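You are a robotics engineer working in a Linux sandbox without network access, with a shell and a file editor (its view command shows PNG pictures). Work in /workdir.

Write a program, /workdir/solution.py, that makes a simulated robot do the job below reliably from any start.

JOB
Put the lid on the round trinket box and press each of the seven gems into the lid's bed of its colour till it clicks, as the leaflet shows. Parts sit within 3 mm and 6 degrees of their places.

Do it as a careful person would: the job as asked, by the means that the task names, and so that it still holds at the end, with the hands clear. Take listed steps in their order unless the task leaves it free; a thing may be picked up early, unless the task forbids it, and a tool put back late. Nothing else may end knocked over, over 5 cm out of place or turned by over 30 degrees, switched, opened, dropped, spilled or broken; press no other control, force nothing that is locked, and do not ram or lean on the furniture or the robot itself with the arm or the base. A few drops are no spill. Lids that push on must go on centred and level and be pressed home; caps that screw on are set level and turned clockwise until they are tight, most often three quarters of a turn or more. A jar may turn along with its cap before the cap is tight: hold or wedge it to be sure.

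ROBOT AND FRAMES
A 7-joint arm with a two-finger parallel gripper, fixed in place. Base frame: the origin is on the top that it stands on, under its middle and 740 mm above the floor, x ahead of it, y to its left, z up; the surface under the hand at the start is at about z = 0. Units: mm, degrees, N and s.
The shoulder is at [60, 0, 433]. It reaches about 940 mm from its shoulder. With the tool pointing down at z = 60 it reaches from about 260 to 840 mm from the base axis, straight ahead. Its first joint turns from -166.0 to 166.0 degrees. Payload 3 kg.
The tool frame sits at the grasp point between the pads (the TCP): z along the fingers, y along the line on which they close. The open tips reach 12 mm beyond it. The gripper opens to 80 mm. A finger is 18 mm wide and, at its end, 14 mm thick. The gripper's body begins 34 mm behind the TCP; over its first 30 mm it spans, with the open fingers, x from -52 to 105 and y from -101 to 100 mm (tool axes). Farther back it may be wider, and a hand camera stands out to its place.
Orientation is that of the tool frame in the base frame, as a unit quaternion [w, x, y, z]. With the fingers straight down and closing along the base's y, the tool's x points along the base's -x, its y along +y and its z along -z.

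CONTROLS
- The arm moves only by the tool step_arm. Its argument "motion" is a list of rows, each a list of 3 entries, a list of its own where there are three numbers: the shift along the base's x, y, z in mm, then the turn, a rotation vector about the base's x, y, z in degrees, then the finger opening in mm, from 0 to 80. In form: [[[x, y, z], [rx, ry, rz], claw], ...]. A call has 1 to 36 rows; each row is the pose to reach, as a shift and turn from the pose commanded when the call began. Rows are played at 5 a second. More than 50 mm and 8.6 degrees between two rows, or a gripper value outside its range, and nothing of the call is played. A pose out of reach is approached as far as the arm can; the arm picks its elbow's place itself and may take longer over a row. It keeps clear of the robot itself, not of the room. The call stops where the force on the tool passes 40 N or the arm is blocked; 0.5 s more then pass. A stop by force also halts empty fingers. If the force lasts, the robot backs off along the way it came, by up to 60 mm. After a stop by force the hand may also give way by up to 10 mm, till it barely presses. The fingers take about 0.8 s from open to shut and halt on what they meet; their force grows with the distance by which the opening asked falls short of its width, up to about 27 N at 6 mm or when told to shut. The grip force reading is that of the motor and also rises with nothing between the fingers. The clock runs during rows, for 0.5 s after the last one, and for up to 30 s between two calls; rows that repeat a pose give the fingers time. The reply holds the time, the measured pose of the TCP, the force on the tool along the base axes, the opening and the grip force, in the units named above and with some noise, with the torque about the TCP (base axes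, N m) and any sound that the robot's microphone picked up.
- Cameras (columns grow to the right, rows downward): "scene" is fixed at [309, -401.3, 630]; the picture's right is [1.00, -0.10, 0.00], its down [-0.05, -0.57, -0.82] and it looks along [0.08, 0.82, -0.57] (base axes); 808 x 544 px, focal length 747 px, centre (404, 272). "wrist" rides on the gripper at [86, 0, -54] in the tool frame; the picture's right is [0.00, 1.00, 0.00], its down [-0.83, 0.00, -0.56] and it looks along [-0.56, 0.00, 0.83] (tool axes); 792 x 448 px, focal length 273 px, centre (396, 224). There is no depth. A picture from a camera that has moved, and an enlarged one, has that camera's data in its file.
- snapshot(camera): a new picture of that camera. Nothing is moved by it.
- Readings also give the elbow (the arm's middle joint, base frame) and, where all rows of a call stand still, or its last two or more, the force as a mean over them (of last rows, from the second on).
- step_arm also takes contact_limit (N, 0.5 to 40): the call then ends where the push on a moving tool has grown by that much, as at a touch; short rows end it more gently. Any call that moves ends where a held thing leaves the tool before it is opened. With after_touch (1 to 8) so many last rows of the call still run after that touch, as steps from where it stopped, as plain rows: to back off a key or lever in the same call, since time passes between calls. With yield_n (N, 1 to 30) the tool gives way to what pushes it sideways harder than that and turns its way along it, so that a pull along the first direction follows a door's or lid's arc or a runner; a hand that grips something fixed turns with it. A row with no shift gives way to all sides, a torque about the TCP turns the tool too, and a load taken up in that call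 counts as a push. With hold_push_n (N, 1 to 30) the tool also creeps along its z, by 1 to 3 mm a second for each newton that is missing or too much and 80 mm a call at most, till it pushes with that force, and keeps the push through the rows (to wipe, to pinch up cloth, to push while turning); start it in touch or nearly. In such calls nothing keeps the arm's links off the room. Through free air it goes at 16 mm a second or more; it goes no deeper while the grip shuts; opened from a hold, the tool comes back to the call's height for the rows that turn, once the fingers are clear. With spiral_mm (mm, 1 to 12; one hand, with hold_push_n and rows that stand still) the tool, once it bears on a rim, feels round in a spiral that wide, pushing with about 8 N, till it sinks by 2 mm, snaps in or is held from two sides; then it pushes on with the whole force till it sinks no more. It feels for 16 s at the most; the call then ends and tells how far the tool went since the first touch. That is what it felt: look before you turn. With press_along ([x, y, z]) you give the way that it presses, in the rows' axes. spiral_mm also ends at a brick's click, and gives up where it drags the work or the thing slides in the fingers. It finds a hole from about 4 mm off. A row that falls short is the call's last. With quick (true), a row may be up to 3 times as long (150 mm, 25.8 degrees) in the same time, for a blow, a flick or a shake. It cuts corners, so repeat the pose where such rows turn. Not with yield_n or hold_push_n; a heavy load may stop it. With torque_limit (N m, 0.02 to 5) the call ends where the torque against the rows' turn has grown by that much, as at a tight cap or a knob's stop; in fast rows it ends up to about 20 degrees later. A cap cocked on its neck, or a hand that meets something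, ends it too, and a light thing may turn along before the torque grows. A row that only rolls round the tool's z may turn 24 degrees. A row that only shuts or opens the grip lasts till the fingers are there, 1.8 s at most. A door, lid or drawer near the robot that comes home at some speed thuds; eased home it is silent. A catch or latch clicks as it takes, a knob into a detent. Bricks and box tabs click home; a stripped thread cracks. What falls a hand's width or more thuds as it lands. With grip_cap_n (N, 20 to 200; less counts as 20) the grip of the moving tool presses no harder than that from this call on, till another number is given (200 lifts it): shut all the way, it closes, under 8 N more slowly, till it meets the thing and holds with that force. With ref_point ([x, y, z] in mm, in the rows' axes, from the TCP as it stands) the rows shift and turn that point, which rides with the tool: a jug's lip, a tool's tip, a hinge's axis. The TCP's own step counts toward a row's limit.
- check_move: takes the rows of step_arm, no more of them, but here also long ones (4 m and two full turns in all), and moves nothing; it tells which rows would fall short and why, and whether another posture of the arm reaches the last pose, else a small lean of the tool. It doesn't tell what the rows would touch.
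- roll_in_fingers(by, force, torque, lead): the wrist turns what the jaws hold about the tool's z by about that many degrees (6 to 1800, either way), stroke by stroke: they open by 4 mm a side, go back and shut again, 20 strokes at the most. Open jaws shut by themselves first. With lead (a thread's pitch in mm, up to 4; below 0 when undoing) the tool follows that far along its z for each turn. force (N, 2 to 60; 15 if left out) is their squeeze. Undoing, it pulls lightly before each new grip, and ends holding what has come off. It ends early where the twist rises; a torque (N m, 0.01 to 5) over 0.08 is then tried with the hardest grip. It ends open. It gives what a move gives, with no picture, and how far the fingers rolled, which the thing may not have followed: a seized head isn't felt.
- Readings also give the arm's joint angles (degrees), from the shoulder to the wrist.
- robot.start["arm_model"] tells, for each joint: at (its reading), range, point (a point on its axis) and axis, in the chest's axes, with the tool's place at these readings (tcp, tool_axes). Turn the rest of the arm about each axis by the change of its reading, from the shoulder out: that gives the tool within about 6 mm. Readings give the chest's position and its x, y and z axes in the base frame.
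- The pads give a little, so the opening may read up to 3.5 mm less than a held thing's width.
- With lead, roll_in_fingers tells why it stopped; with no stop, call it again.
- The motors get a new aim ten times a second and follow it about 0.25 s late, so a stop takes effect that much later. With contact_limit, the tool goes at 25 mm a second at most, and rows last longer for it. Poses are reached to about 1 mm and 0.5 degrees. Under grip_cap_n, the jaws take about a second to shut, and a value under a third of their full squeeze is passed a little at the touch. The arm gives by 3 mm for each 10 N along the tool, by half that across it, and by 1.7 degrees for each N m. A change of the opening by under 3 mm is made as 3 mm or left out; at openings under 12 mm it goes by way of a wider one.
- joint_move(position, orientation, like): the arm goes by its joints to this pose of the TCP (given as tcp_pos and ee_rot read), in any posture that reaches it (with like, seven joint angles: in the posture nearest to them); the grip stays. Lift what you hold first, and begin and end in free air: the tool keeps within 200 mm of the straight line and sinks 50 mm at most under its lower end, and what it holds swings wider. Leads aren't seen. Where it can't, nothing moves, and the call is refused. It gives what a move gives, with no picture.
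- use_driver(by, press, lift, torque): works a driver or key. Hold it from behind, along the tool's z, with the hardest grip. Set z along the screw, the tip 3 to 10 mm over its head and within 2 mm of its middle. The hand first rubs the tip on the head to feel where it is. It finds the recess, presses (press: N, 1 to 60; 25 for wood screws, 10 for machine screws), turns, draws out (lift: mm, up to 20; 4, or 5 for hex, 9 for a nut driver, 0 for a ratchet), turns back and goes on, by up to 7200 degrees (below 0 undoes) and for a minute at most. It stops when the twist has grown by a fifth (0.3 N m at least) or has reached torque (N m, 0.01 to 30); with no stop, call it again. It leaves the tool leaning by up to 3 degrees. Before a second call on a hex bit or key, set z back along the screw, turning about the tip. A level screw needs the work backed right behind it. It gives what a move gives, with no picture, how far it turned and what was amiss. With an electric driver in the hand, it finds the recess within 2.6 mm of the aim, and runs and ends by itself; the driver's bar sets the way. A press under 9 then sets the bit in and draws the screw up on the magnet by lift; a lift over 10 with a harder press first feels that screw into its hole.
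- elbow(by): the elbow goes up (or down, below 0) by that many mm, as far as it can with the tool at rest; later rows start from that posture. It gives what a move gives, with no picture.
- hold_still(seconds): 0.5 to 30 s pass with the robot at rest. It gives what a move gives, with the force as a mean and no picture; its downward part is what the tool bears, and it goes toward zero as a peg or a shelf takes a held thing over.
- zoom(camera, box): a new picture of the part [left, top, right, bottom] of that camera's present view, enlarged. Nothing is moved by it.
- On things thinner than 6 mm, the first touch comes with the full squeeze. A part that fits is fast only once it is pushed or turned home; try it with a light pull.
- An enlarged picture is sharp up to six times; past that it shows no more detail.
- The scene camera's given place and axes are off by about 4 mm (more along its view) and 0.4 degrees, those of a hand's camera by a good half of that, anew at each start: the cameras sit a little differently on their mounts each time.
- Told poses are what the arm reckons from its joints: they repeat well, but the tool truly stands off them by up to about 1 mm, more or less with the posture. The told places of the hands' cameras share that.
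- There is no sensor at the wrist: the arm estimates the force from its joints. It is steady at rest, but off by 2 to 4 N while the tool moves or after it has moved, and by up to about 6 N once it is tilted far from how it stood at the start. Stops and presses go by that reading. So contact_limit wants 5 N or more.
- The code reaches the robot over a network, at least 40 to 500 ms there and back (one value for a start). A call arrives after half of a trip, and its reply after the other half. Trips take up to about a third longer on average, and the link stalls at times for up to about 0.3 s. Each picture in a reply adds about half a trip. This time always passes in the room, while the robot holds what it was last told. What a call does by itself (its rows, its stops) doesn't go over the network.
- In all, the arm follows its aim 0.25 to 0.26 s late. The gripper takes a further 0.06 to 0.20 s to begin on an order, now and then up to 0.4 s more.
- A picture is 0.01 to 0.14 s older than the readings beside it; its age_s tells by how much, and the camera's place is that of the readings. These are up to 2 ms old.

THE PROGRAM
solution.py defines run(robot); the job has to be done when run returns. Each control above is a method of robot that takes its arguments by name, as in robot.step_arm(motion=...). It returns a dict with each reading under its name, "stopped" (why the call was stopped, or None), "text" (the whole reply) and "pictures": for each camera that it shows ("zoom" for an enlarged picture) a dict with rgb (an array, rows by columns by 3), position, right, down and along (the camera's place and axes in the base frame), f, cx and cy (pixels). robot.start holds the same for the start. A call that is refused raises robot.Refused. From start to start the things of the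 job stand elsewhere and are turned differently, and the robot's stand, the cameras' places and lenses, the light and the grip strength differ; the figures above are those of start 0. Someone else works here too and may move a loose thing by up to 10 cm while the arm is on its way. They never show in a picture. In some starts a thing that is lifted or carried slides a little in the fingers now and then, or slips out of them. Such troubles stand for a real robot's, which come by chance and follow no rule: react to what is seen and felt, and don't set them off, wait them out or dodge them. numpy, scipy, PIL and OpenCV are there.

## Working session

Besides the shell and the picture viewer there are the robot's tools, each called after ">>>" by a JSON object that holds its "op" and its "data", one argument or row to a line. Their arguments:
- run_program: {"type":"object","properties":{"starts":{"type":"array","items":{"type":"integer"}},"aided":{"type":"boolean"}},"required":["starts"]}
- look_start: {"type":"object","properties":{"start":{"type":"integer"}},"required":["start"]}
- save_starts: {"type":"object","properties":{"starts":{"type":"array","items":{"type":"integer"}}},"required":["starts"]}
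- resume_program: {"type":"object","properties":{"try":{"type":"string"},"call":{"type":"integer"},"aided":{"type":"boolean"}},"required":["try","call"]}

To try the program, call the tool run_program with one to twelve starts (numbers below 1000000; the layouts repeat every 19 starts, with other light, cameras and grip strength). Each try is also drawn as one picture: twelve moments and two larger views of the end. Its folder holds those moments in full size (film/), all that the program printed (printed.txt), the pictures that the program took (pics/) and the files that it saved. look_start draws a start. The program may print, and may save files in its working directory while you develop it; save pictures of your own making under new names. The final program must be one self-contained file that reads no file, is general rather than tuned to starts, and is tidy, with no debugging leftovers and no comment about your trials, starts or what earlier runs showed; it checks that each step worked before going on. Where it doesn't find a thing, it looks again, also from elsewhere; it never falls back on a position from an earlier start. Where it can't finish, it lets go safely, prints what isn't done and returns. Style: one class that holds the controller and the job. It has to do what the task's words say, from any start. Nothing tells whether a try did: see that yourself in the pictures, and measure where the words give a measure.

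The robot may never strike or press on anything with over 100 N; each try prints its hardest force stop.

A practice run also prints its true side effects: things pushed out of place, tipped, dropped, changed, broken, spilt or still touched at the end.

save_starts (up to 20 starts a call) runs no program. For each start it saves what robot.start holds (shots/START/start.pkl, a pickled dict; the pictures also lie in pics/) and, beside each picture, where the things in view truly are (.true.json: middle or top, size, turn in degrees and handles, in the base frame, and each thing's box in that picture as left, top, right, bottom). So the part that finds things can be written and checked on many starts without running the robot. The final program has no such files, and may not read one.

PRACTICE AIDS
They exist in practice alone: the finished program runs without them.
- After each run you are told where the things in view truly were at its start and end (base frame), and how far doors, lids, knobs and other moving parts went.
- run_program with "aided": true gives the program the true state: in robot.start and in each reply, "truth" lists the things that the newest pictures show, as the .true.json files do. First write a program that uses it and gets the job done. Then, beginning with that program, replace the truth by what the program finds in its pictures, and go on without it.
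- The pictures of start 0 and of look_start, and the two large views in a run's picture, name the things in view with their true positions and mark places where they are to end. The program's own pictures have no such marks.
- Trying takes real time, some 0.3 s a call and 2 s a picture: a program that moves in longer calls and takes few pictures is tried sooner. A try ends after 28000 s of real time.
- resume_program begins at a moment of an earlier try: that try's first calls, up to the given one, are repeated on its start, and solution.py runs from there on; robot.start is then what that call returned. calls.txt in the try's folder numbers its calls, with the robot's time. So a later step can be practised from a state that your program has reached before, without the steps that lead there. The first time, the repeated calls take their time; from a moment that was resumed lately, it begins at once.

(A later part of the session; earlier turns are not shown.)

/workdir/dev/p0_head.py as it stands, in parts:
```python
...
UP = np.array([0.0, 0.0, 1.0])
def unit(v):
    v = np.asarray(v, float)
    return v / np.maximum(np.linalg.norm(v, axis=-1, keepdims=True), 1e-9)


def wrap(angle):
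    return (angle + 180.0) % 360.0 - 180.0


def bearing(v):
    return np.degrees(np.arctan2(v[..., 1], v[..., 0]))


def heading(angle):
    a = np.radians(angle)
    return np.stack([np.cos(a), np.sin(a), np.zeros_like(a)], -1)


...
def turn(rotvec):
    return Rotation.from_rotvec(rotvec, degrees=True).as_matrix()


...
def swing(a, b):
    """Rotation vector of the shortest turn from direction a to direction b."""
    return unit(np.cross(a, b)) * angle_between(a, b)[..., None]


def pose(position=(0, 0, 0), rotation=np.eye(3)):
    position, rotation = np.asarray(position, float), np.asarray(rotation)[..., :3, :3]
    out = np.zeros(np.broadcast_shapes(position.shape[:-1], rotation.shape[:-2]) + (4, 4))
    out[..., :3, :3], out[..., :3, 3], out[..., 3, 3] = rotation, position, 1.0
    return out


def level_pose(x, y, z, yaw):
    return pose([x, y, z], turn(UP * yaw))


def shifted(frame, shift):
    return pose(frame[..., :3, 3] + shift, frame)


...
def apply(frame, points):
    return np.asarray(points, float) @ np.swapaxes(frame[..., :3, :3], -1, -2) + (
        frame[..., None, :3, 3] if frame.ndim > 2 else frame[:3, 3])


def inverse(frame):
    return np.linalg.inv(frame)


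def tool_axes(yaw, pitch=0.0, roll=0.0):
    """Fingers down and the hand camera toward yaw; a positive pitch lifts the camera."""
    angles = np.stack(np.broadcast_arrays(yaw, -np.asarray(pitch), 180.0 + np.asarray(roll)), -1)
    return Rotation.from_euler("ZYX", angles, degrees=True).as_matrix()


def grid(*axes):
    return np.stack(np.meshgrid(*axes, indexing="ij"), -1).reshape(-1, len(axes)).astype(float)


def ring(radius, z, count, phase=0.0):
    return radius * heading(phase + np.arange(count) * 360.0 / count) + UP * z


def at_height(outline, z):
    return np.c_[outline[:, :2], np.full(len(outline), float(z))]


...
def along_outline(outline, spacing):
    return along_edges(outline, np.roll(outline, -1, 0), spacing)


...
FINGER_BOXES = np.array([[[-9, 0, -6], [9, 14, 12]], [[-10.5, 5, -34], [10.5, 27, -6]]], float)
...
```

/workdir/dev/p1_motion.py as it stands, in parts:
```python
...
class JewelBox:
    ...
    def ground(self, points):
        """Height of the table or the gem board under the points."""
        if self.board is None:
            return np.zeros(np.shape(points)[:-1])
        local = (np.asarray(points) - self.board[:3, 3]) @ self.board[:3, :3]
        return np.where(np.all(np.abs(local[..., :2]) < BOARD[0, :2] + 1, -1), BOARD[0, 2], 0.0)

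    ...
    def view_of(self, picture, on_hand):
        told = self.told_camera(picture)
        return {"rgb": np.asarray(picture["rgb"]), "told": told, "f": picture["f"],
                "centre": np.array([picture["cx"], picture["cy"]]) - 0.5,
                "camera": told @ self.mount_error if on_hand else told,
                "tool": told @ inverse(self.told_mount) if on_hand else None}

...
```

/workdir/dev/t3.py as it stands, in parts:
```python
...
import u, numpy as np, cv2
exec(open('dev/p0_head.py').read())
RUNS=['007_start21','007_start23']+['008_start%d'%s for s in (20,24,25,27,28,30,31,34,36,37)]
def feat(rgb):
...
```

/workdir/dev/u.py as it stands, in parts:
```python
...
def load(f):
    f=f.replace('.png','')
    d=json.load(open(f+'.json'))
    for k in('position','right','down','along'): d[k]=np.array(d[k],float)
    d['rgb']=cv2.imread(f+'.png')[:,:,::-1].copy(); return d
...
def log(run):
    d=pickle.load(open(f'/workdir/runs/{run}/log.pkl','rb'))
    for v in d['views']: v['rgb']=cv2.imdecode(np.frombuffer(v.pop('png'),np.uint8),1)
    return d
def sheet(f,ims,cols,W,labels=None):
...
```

View /workdir/view/a.png

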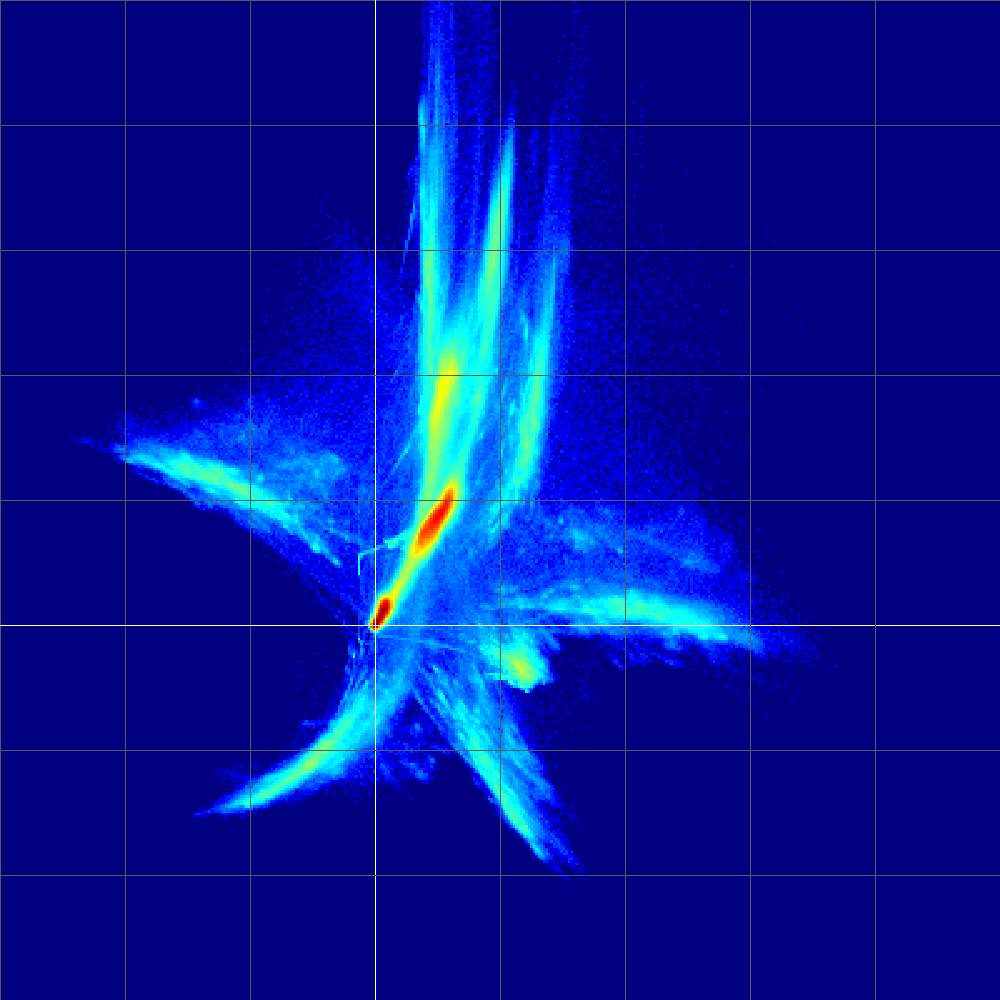

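```bash
cd /workdir; cat > dev/p0b_models.py <<'E'

# Colours as (log red/green, log green/blue), with grey at the origin.
WOOD = np.array([0.19, 0.36])
HUES = {"red": 0, "orange": 52, "yellow": 82, "green": 141, "blue": -116, "purple": -55, "pink": -20}
ORDER = ["yellow", "orange", "red", "purple", "blue", "green", "pink"]


def drop_outline(margin):
    """A teardrop seen from above: the middle of its round end at the origin, its tip along +y."""
    corners = np.vstack([ring(8.5, 0, 12)[[1, 0, 11, 10, 9, 8, 7, 6, 5]][::-1], [[2.1, 15.9, 0], [0, 18, 0], [-2.1, 15.9, 0]]])
    normals = unit(np.cross(np.roll(corners, -1, 0) - corners, UP))
    before = np.roll(normals, 1, 0)
    return corners + margin * (normals + before) / (1 + (normals * before).sum(1, keepdims=True))


def round_outline(margin):
    return ring(8.5 + margin, 0, 16)


GIRDLE, GEM_HEIGHT = 10.0, 16.0
DROP_MIDDLE = np.array([0, 4.75, 0])
SHAPES = {
    "drop": {"outline": drop_outline,
             "setting": np.vstack([drop_outline(-1.0), at_height(drop_outline(0), 1.0), at_height(drop_outline(0), GIRDLE)]),
             "stone": np.vstack([at_height(DROP_MIDDLE + scale * (drop_outline(-0.65) - DROP_MIDDLE), z)
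                                 for scale, z in ((1, GIRDLE), (0.88, 13.3), (0.54, GEM_HEIGHT))])},
    "round": {"outline": round_outline,
              "setting": np.vstack([round_outline(-1.0), ring(8.5, 1.0, 16), ring(8.5, GIRDLE, 16)]),
              "stone": np.vstack([ring(7.85, GIRDLE, 16), ring(6.9, 13.3, 8), ring(4.25, GEM_HEIGHT, 8)])}}

# The lid's frame lies in the middle of its top face, with the red bed along +y.
LID_RADIUS, LID_HEIGHT, LID_SEATED = 66.0, 17.5, 60.5
KNOB_RADIUS, KNOB_HEIGHT = 14.0, 21.5
BED_RADIUS, BED_DEPTH, BED_PLAY = 47.25, 4.0, 0.5
BEDS = {name: level_pose(*(BED_RADIUS * heading(90.0 - 60 * i))[:2], -BED_DEPTH, 180.0 - 60 * i)
        for i, name in enumerate(["red", "orange", "yellow", "green", "blue", "purple"])}
BEDS["pink"] = pose(UP * (KNOB_HEIGHT - BED_DEPTH))
BOX_RADII, BOX_HEIGHT = (58.0, 66.0), 50.0


def shape_of(colour):
    return SHAPES["round" if colour == "pink" else "drop"]


def flat_hull(points, eye):
    """Indices of the points that outline a convex body seen from the eye, and a test for its shadow."""
    axes = turn(swing(UP, points.mean(0) - eye + 1e-6))

    def flat(p):
        local = (p - eye) @ axes
        return local[:, :2] / local[:, 2:]

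    hull = ConvexHull(flat(points))
    return hull.vertices, lambda p: (flat(p) @ hull.equations[:, :2].T + hull.equations[:, 2]).max(1) < 0.001


def gem_edges(shape, eye):
    front, back = (shape["stone"], shape["setting"]) if eye[2] > GIRDLE else (shape["setting"], shape["stone"])
    order, hides = flat_hull(front, eye)
    near, far = along_outline(front[order], 0.8), along_outline(back[flat_hull(back, eye)[0]], 0.8)
    seen = ~hides(far[0])
    return np.vstack([near[0], far[0][seen]]), np.vstack([near[1], far[1][seen]])


def box_edges(eye):
    rims = [along_outline(ring(radius, BOX_HEIGHT, 120), 9) for radius in BOX_RADII]
    return [np.vstack(part) for part in zip(*rims)]


def lid_edges(eye, empty=tuple(BEDS)):
    """The lid's far rim, and the borders of the coloured floors that show in its empty beds."""
    points, tangents = along_outline(ring(LID_RADIUS, 0, 120), 9)
    far = (points * (eye - points)).sum(1) < 0
    parts = [(points[far], tangents[far])]
    for name in empty:
        points, tangents = along_outline(apply(BEDS[name], shape_of(name)["outline"](BED_PLAY)), 1.5)
        near = (np.cross(tangents, UP) * unit(eye - points)).sum(1)
        if name != "pink":
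            near[flat_hull(np.vstack([ring(KNOB_RADIUS + 3, z, 12) for z in (0, KNOB_HEIGHT + 2)]), eye)[1](points)] = np.nan
        parts.append(((points + UP * BED_DEPTH * (near[:, None] > 0))[near == near], tangents[near == near]))
    return [np.vstack(part) for part in zip(*parts)]
E
cat > dev/p2_vision.py <<'E'

    # ---------------------------------------------------------------- reading pictures

    def tones(self, view):
        """Log brightness and the two colour ratios of each pixel; NaN where the fingers are."""
        if "tones" not in view:
            logs = np.log(cv2.GaussianBlur(view["rgb"].astype(np.float32), (0, 0), 1.0) + 4)
            tones = np.dstack([logs[..., 1] - np.median(logs[..., 1]), -np.diff(logs, axis=2) - self.cast])
            mask = np.zeros(tones.shape[:2], np.uint8)
            for box, side in itertools.product(FINGER_BOXES, (1, -1)):
                corners = (grid(*(box + [[-1.5, -0.5, 0], [1.5, 1.5, 1.5]]).T) + [0, view["opening"] / 2, 0]) * [1, side, 1]
                outline = cv2.convexHull(self.pixels(view, apply(view["tool"], corners)).astype(np.int32))
                cv2.fillConvexPoly(mask, outline, 1)
            tones[mask > 0] = np.nan
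            view["tones"] = tones.astype(np.float32)
        return view["tones"]

    def pixels(self, view, points):
        local = (points - view["camera"][:3, 3]) @ view["camera"][:3, :3]
        return local[..., :2] / np.maximum(local[..., 2:], 1.0) * view["f"] + view["centre"]

    @staticmethod
    def rays(view, pixels):
        local = np.c_[(pixels - view["centre"]) / view["f"], np.ones(len(pixels))]
        return unit(local @ view["camera"][:3, :3].T)

    def sample(self, view, image, points):
        """The image's values at rows of points; NaN outside it."""
        where = self.pixels(view, points).astype(np.float32)
        return np.concatenate([cv2.remap(image, where[i:i + 30000], None, cv2.INTER_LINEAR, borderValue=[np.nan] * 4)
                               for i in range(0, len(where), 30000)])

    def likeness(self, view, kind):
        """How well each pixel suits a kind of surface, from 0 to 1."""
        if kind not in view:
            tones = self.tones(view)
            light, colour = tones[..., 0], tones[..., 1:]
            strength = np.linalg.norm(colour, axis=2)
            warmth = colour @ WOOD / (WOOD @ WOOD)
            off = np.linalg.norm(colour - np.clip(warmth, 0, 1.55)[..., None] * WOOD, axis=2)
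            if kind == "vivid":
                marks = [(off - 0.08) / 0.14]
            elif kind == "wood":
                marks = [(warmth - 0.5) / 0.25, (0.2 - off) / 0.1]
            elif kind == "grey":
                marks = [(0.22 - strength) / 0.12, (0.45 - light) / 0.25]
            elif kind == "white":
                marks = [(0.3 - strength) / 0.12, (light + 0.1) / 0.3]
            elif kind == "paper":
                marks = [(0.3 - strength) / 0.12, (light + 0.9) / 0.4, (warmth - 0.05) / 0.1]
            else:
                marks = [(off - 0.08) / 0.14, (22 - np.abs(wrap(bearing(colour) - HUES[kind]))) / 10]
            view[kind] = np.clip(np.min(marks, 0), 0, 1).astype(np.float32)
        return view[kind]

    def fit(self, edges, frame, views, reach, freedom, brightness=0.35, calibrate=False):
        """Pull a model's edges onto those in the views; gives its pose and the share that match.

        freedom holds how far the pose may be off, along and about the model's own axes.
        """
        start, gain = frame, np.array([brightness, 1.0, 1.0], np.float32)
        slack = np.r_[freedom[:3], np.radians(freedom[3:]), np.repeat([2.5, 0.005] if calibrate else [1e-4, 1e-6], 3),
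                      np.full(3 * len(views), 0.4 if len(views) > 1 else 1e-4)]
        state = np.zeros(len(slack))
        for span in np.r_[reach, np.geomspace(reach, 0.7, 6), 0.7]:
            mount = pose(state[6:9], turn(np.degrees(state[9:12])))
            rows, gaps, weights = [], [], []
            for i, view in enumerate(views):
                camera = shifted(view["camera"] @ mount, state[12 + 3 * i:15 + 3 * i])
                eye = apply(inverse(frame), camera[:3, 3])
                points, tangents = edges(eye)
                across = unit(np.cross(points - eye, tangents))
                gap, weight = self.find_edges(dict(view, tones=self.tones(view), camera=inverse(frame) @ camera),
                                              points, across, span, gain)
                to_camera = inverse(camera) @ frame
                turned = across @ to_camera[:3, :3].T
                row = np.zeros((len(points), len(state)))
                row[:, :12] = np.c_[across, np.cross(points, across), -turned, np.cross(turned, apply(to_camera, points))]
                row[:, 12 + 3 * i:15 + 3 * i] = -across @ frame[:3, :3].T
                seen = gap == gap
                rows.append(row[seen]), gaps.append(gap[seen]), weights.append(weight[seen])
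            rows, gaps, weights = np.vstack(rows), np.concatenate(gaps), np.concatenate(weights)
            if len(gaps) < 25:
                return start, 0.0
            step = np.zeros(len(state))
            for scale in span * np.array([1, 0.5, 0.25, 0.25]):
                trust = weights / (1 + ((gaps - rows @ step) / scale) ** 2) ** 2 * 4.0
                step = np.linalg.solve(rows.T @ (rows * trust[:, None]) + np.diag(slack ** -2.0),
                                       rows.T @ (gaps * trust) - state / slack ** 2)
            state += step
            frame = start @ pose(state[:3], turn(np.degrees(state[3:6])))
        self.last = state, gaps - rows @ step, weights
        return frame, np.mean(weights * (np.abs(gaps - rows @ step) < 0.3))

    def find_edges(self, view, points, across, span, gain):
        """How far across each model edge the picture's edge lies, and how clear it is."""
        offsets = np.linspace(-span, span, 29)
        pixel = np.linalg.norm(points - view["camera"][:3, 3], axis=1)[:, None] / view["f"]
        before, after = (self.sample(view, view["tones"], points[:, None] + (offsets + side * pixel)[..., None] * across[:, None])
                         for side in (-1.5, 1.5))
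        contrast = np.linalg.norm((after - before) * gain, axis=2)
        seen = np.isfinite(contrast).all(1)
        contrast = np.nan_to_num(contrast)
        best = np.argmax(contrast * (1 - 0.5 * (offsets / span) ** 2), 1)
        peak = contrast[np.arange(len(best)), best]
        near = (np.abs(np.arange(29) - best[:, None]) <= 2) * contrast ** 4 + 1e-12
        return np.where(seen, near @ offsets / near.sum(1), np.nan), np.clip((peak - 0.03) / 0.07, 0, 1)
E
cat > dev/off.py <<'E'
import sys; sys.path.insert(0,'/workdir/dev')
import u, numpy as np, cv2, time, pickle
D='/workdir/dev/'
import os
exec(''.join(open(D+f).read() for f in ('p0_head.py','p0b_models.py','p1_motion.py','p2_vision.py','p3_find.py') if os.path.exists(D+f)))
np.set_printoptions(precision=2,suppress=True,linewidth=200)
RUNS=['007_start21','007_start23']+['008_start%d'%s for s in (20,24,25,27,28,30,31,34,36,37)]
def setup(r,cast=True):
    d=u.log(r); j=JewelBox.__new__(JewelBox); j.cast=np.zeros(2); j.mount_error=np.eye(4); j.obstacles={}; j.board=None
    for v in d['views']: v['opening']=80.
    T=d['truth']; V=d['views']
    if cast:
        b=T['gem board']; F=level_pose(*b['centre'][:2],6,b['yaw'])
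        v=dict(V[0]); j.cast=np.nanmedian(j.sample(v,j.tones(v),apply(F,grid(np.linspace(-70,70,15),np.linspace(-80,80,15),[0]))[None])[0],0)[1:]
    return j,V,T
def tag(V,t): return [v for v in V if v['tag']==t]
def draw(j,v,edges,F,col=(0,255,255),im=None):
    im=v['rgb'].copy() if im is None else im
    P,_=edges(apply(inverse(F),v['camera'][:3,3]))
    for p in j.pixels(v,apply(F,P)): cv2.circle(im,tuple(np.round(p*16).astype(int)),16,col,-1,cv2.LINE_AA,4)
    return im
E
cat > dev/t4.py <<'E'
exec(open('/workdir/dev/off.py').read())
ims=[]
for r in RUNS:
    j,V,T=setup(r)
    b=T['round trinket box']; B=level_pose(*b['centre'][:2],0,0); t0=time.time()
    F,q=j.fit(box_edges,B,tag(V,'box'),3.5,[10,10,.3,.1,.1,.1],calibrate=True)
    s=j.last[0]; print(r,'box',F[:3,3]-B[:3,3],round(q,2),'mount',s[6:9],np.degrees(s[9:12]),'views',np.abs(s[12:]).max().round(2),round(time.time()-t0,2))
    M=pose(s[6:9],turn(np.degrees(s[9:12])))
    for v in V:
        if v['tool'] is not None: v['camera']=v['told']@M
    l=T['trinket box lid']; L=level_pose(*l['centre'][:2],23.5,l['yaw']); t0=time.time()
    F2,q=j.fit(lid_edges,L,tag(V,'lid'),2.5,[10,10,10,5,5,10],0.1)
    s=j.last[0]; print('     lid',s[:3],np.degrees(s[3:6]),round(q,2),'views',np.abs(s[12:]).max().round(2),round(time.time()-t0,2))
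    if r in RUNS[2:4]: ims+=[draw(j,tag(V,'box')[0],box_edges,F),draw(j,tag(V,'lid')[1],lid_edges,F2)]
u.sheet('view/a.png',ims,2,792)
E
python dev/t4.py
```

```text
007_start21 box [ 1.03 -0.46  0.  ] 0.95 mount [2.3  0.88 0.71] [-0.02  0.13  0.02] views 0.14 0.11
     lid [1.06 0.64 0.52] [ 0.14 -0.16  0.43] 0.86 views 0.28 0.14
007_start23 box [0.1  0.6  0.01] 0.96 mount [0.89 1.64 2.39] [-0.13  0.06  0.01] views 0.15 0.1
     lid [ 0.3  -0.07  0.7 ] [ 0.07 -0.01 -0.51] 0.86 views 0.21 0.13
008_start20 box [ 0.64  0.12 -0.05] 0.88 mount [-0.72  1.15 -3.48] [-0.14 -0.09 -0.04] views 0.26 0.11
     lid [0.13 0.75 1.35] [-0.2  -0.48 -0.13] 0.76 views 0.2 0.15
008_start24 box [ 0.08  0.3  -0.05] 0.92 mount [ 0.6   0.86 -3.47] [-0.09 -0.05 -0.05] views 0.13 0.1
     lid [ 1.05 -0.66  0.66] [ 0.11 -0.3   0.6 ] 0.8 views 0.69 0.13
008_start25 box [-0.42 -0.07  0.04] 0.96 mount [0.57 0.78 4.25] [-0.08  0.19  0.11] views 0.2 0.1
     lid [-0.22 -0.62  0.82] [ 0.14 -0.02 -0.35] 0.84 views 0.17 0.13
008_start27 box [-1.38 -1.47 -0.05] 0.96 mount [-0.58  1.7  -3.41] [-0.17  0.07  0.06] views 0.12 0.11
     lid [ 0.6  -1.17  0.61] [-0.16 -0.2   0.26] 0.85 views 0.33 0.15
008_start28 box [ 0.49 -0.41 -0.07] 0.94 mount [ 0.05  3.01 -4.  ] [-0.24  0.03  0.02] views 0.15 0.1
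     lid [0.69 0.35 0.44] [ 0.03 -0.27 -0.26] 0.81 views 0.4 0.14
008_start30 box [-0.67 -0.66 -0.02] 0.95 mount [-1.74  0.76 -1.15] [-0.04  0.02  0.06] views 0.25 0.11
     lid [-1.06  0.32  1.28] [ 0.1  -0.12  0.46] 0.82 views 0.14 0.14
008_start31 box [ 0.36 -0.6  -0.05] 0.97 mount [-1.45  0.8  -3.79] [-0.04  0.08  0.1 ] views 0.21 0.11
     lid [ 0.02 -0.74  0.43] [-0.03 -0.11 -0.25] 0.87 views 0.24 0.14
008_start34 box [ 0.55  0.09 -0.03] 0.97 mount [-4.29  0.66 -2.36] [-0.04 -0.11  0.05] views 0.16 0.11
     lid [-0.66  0.48  0.51] [ 0.08 -0.12  0.11] 0.83 views 0.26 0.15
008_start36 box [ 0.31 -1.08 -0.06] 0.98 mount [-1.88 -0.25 -5.08] [ 0.01 -0.15 -0.05] views 0.11 0.11
     lid [ 0.23 -0.89 -0.06] [ 0.   -0.12  0.36] 0.81 views 0.2 0.15
008_start37 box [ 0.07  0.9  -0.06] 0.92 mount [-0.2   1.24 -4.39] [-0.09  0.02  0.01] views 0.16 0.12
     lid [ 0.73 -0.52  0.93] [ 0.02 -0.14  0.28] 0.83 views 0.19 0.15
```

View /workdir/view/a.png

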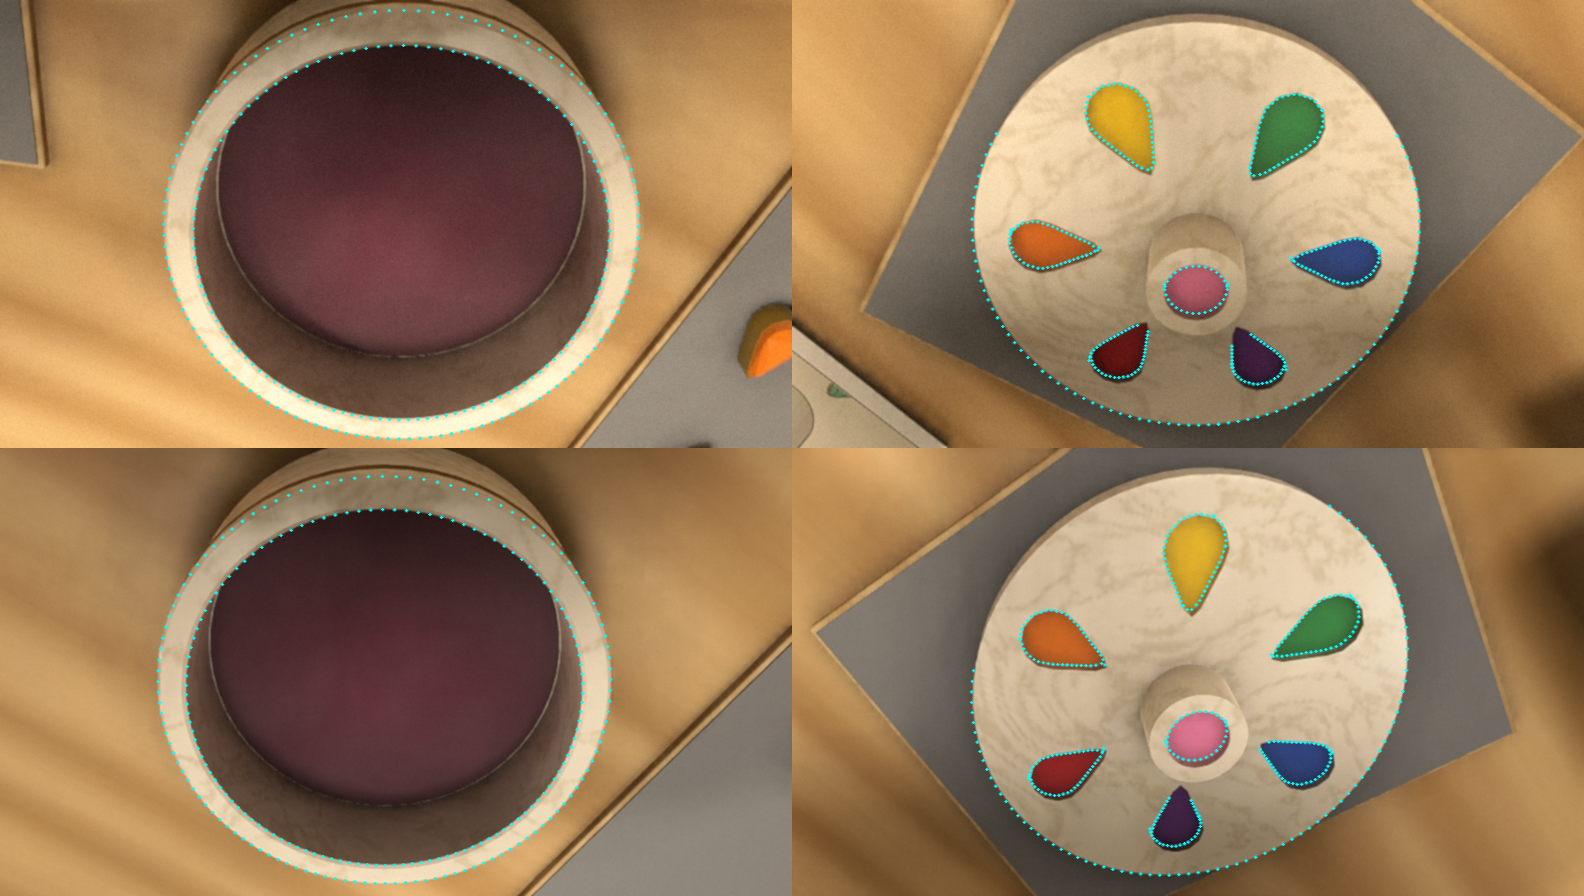

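```bash
cd /workdir; cat > dev/t5.py <<'E'
exec(open('/workdir/dev/off.py').read())
data=[]
for r in RUNS[:8]:
    j,V,T=setup(r)
    b=T['round trinket box']; B=level_pose(*b['centre'][:2],0,0)
    F,q=j.fit(box_edges,B,tag(V,'box'),3.5,[10,10,.3,.1,.1,.1],calibrate=True)
    s=j.last[0]; M=pose(s[6:9],turn(np.degrees(s[9:12])))
    for v in V:
        if v['tool'] is not None: v['camera']=v['told']@M
    l=T['trinket box lid']; L=level_pose(*l['centre'][:2],23.5,l['yaw'])
    L,q=j.fit(lid_edges,L,tag(V,'lid'),2.5,[10,10,10,5,5,10],0.1)
    data.append((j,tag(V,'box'),F,tag(V,'lid'),L))
P=dict(BED_RADIUS=47.25,BED_DEPTH=4.,BED_PLAY=.5,KNOB_HEIGHT=21.5,LID_RADIUS=66.,RI=58.,RO=66.)
def cost(P,box):
    g=globals(); g.update(P); g['BOX_RADII']=(P['RI'],P['RO'])
    for i,name in enumerate(["red", "orange", "yellow", "green", "blue", "purple"]): BEDS[name]=level_pose(*(P['BED_RADIUS'] * heading(90.0 - 60 * i))[:2], -P['BED_DEPTH'], 180.0 - 60 * i)
    BEDS['pink']=pose(UP*(P['KNOB_HEIGHT']-P['BED_DEPTH']))
    c=[];z=[]
    for j,vb,F,vl,L in data:
        if box: X,q=j.fit(box_edges,F,vb,1,[10,10,5,.1,.1,.1],calibrate=False)
        else: X,q=j.fit(lid_edges,L,vl,1,[10,10,10,5,5,10],0.1)
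        c.append(np.average(np.minimum(np.abs(j.last[1]),.5),weights=j.last[2])); z.append(X[2,3])
    return np.mean(c),np.mean(z)
for d in(.3,.15):
  for k in P:
    e=[cost(dict(P,**{k:P[k]+s*d}),k in('RI','RO')) for s in(-1,0,1)]; y=[a for a,_ in e]
    s=np.clip((y[0]-y[2])/2/max(y[0]+y[2]-2*y[1],1e-6),-2,2); P[k]+=s*d; print(k,round(P[k],2),np.array(y)*100,round(e[1][1],2))
E
time python dev/t5.py
```

```text
BED_RADIUS 46.93 [13.28 14.24 16.85] 24.3
BED_DEPTH 3.94 [13.39 13.33 13.48] 24.63
BED_PLAY 0.39 [14.06 13.34 17.44] 24.62
KNOB_HEIGHT 21.6 [12.73 12.51 12.56] 24.62
LID_RADIUS 65.99 [13.25 12.5  13.39] 24.62
RI 57.4 [ 6.55 12.9  22.01] -0.04
RO 65.48 [ 6.66 10.51 17.46] 0.9
BED_RADIUS 46.96 [13.14 12.5  12.71] 24.65
BED_DEPTH 3.86 [12.48 12.49 12.64] 24.6
BED_PLAY 0.37 [13.17 12.43 13.83] 24.59
KNOB_HEIGHT 21.61 [12.39 12.37 12.38] 24.6
LID_RADIUS 66.03 [12.72 12.36 12.45] 24.6
RI 57.15 [ 6.97  9.23 13.36] 1.63
RO 65.42 [7.42 7.23 9.23] 2.08
real	0m31.564s
user	0m31.451s
sys	0m0.288s
```

```bash
cd /workdir; sed -i 's/^BOX_RADII, BOX_HEIGHT = .*/BOX_RADII, BOX_HEIGHT = (57.65, 66.0), 50.0/; s/^BED_RADIUS, BED_DEPTH, BED_PLAY = .*/BED_RADIUS, BED_DEPTH, BED_PLAY = 47.0, 4.0, 0.4/' dev/p0b_models.py
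cat >> dev/off.py <<'E'
def calib(j,V,T):
    b=T['round trinket box']; B=level_pose(*b['centre'][:2],0,0)
    F,q=j.fit(box_edges,B,tag(V,'box'),3.5,[10,10,.3,.1,.1,.1],calibrate=True)
    s=j.last[0]; M=pose(s[6:9],turn(np.degrees(s[9:12]))); j.mount_error=M
    for v in V:
        if v['tool'] is not None: v['camera']=v['told']@M
    return F,q,s
TIP=dict(red=270,orange=210,yellow=150,green=90,blue=30,purple=330,pink=90)
def colour_of(n): return 'pink' if 'pink' in n else n.split()[0]
def true_gem(n,t):
    c=colour_of(n); F=level_pose(*t['centre'][:2],t['foot_top_z'][0],t['yaw']+TIP[c]-90)
    return F@pose([0,0 if c=='pink' else -4.75,0])
E
cat > dev/t6.py <<'E'
exec(open('/workdir/dev/off.py').read())
ims=[];E=[]
for r in RUNS:
    j,V,T=setup(r); F,q,s=calib(j,V,T)
    l=T['trinket box lid']; L=level_pose(*l['centre'][:2],23.5,l['yaw'])
    L,q2=j.fit(lid_edges,L,tag(V,'lid'),2.5,[10,10,10,5,5,10],0.1)
    print(r,round(q,2),s[6:9],np.degrees(s[9:12]),'lid z',L[2,3].round(2),round(q2,2))
    for n,t in T.items():
        if n.endswith('gem') and t['tilt']==0 and len(tag(V,n))==3:
            sh=shape_of(colour_of(n)); e=lambda eye:gem_edges(sh,eye); G0=true_gem(n,t)
            G,q=j.fit(e,G0,tag(V,n),2.5,[5,5,5,10,10,10]); E.append(np.r_[j.last[0][:3],np.degrees(j.last[0][3:6]),q])
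            if r==RUNS[2] and len(ims)<9: ims+=[draw(j,v,e,G)[:,170:620] for v in tag(V,n)]
E=np.array(E); print(np.median(E,0),E.std(0)); print(np.sort(E[:,-1]))
u.sheet('view/a.png',ims,3,600)
E
python dev/t6.py
```

```text
007_start21 0.97 [2.23 1.24 1.31] [0.07 0.14 0.03] lid z 23.88 0.85
007_start23 0.98 [0.92 2.14 3.08] [-0.01  0.05  0.  ] lid z 23.93 0.87
008_start20 0.97 [-0.53  0.79 -2.99] [-0.21 -0.13 -0.07] lid z 24.6 0.79
008_start24 0.97 [ 0.96  0.57 -2.9 ] [-0.15 -0.13 -0.11] lid z 23.91 0.84
008_start25 0.98 [0.47 1.3  4.91] [0.05 0.22 0.13] lid z 24.22 0.83
008_start27 0.97 [-0.86  1.58 -2.81] [-0.18  0.12  0.11] lid z 23.85 0.86
008_start28 0.96 [ 0.06  3.   -3.43] [-0.23  0.03  0.02] lid z 23.87 0.8
008_start30 0.96 [-2.18  1.13 -0.5 ] [0.06 0.11 0.14] lid z 24.46 0.84
008_start31 0.97 [-1.59  0.93 -3.11] [0.01 0.11 0.13] lid z 23.8 0.86
008_start34 0.97 [-4.45  0.78 -1.74] [ 0.01 -0.07  0.08] lid z 23.81 0.83
008_start36 0.98 [-1.81 -0.11 -4.47] [ 0.06 -0.16 -0.06] lid z 23.32 0.81
008_start37 0.96 [-0.52  1.18 -3.87] [-0.09  0.08  0.07] lid z 24.2 0.84
[ 0.03  0.71  1.05 -0.35  0.26  0.14  0.78] [0.96 0.99 0.28 1.49 1.16 0.61 0.05]
[0.68 0.69 0.71 0.72 0.73 0.74 0.74 0.74 0.74 0.75 0.75 0.75 0.75 0.76 0.76 0.76 0.76 0.76 0.77 0.77 0.77 0.77 0.77 0.78 0.78 0.78 0.78 0.78 0.78 0.78 0.78 0.78 0.79 0.79 0.79 0.79 0.79 0.79 0.8
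 0.8  0.8  0.8  0.81 0.81 0.81 0.81 0.81 0.81 0.82 0.82 0.82 0.83 0.84 0.85 0.85 0.88 0.88 0.88 0.89 0.89 0.9 ]
```

View /workdir/view/a.png

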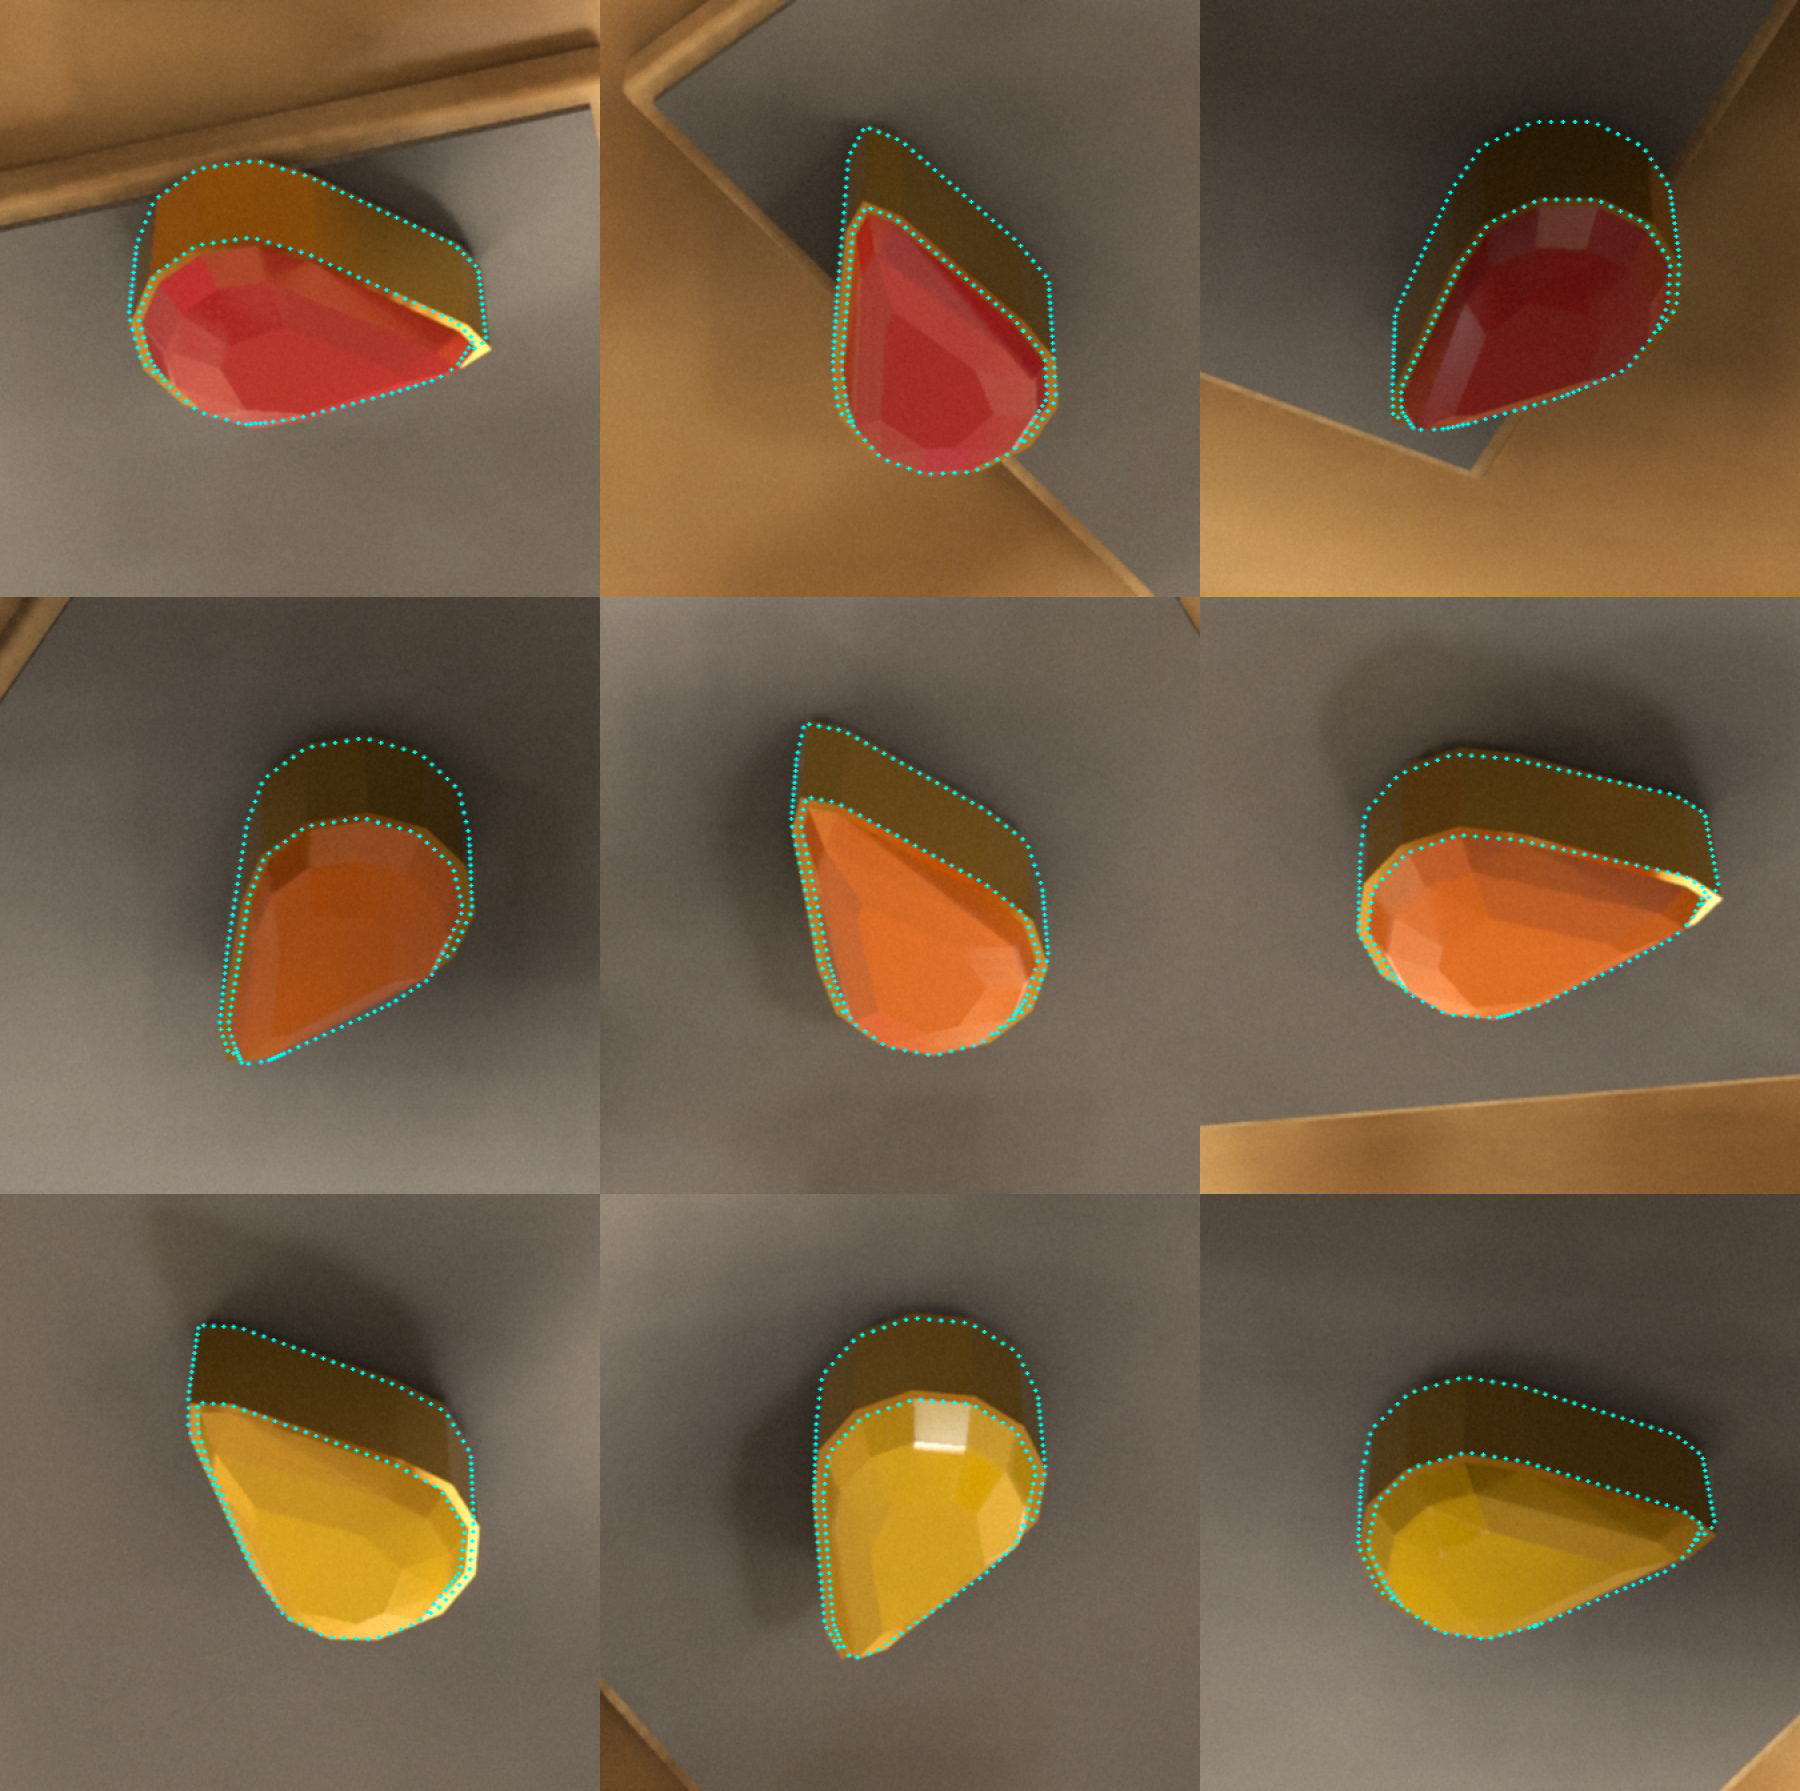

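```bash
cd /workdir; cat > dev/t7.py <<'E'
exec(open('/workdir/dev/off.py').read())
j,V,T=setup('008_start20'); F,q,s=calib(j,V,T); mount=u.log('008_start20')['mount']; print(mount)
ims=[]
for f,w in(('009_start20/pics/027_zoom',15.6),('009_start20/pics/047_zoom',15.6)):
    p=u.load('runs/'+f); j.told_mount=mount; v=j.view_of(p,True); v['opening']=w
    im=cv2.resize(v['rgb'],None,fx=2,fy=2,interpolation=cv2.INTER_CUBIC)
    for M,col in((np.eye(4),(255,0,0)),(j.mount_error,(0,255,255))):
        v['camera']=v['told']@M
        for sd in(1,-1):
            P=np.array([[9,w/2,12],[9,w/2+14,12],[9,w/2+14,-6],[9,w/2,-6],[-9,w/2,-6]])*[1,sd,1]
            cv2.polylines(im,[np.round((j.pixels(v,apply(v['tool'],P))+.25)*2).astype(np.int32)],False,col,1)
    G0=v['tool']@pose([0,0,17],tool_axes(-90+15)); e=lambda eye:gem_edges(SHAPES['drop'],eye)
    G,q=j.fit(e,G0,[v],2.5,[3,3,3,8,8,8]); print(q,(inverse(v['tool'])@G)[:3,3],np.degrees(j.last[0][3:6]))
    P,_=e(apply(inverse(G),v['camera'][:3,3]))
    for p in j.pixels(v,apply(G,P)): cv2.circle(im,tuple(np.round((p+.25)*2).astype(int)),2,(0,255,0),-1)
    ims.append(im)
u.sheet('view/a.png',ims,1,1584)
E
python dev/t7.py
```

```text
[[ -0.    -0.83  -0.56  85.38]
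 [  1.    -0.     0.     0.57]
 [ -0.    -0.56   0.83 -53.33]
 [  0.     0.     0.     1.  ]]
0.5661631 [ 0.38  3.06 19.18] [ -8.94   0.01 -14.37]
0.5884529 [ 0.32  2.55 18.67] [ -6.19  -2.26 -10.95]
```

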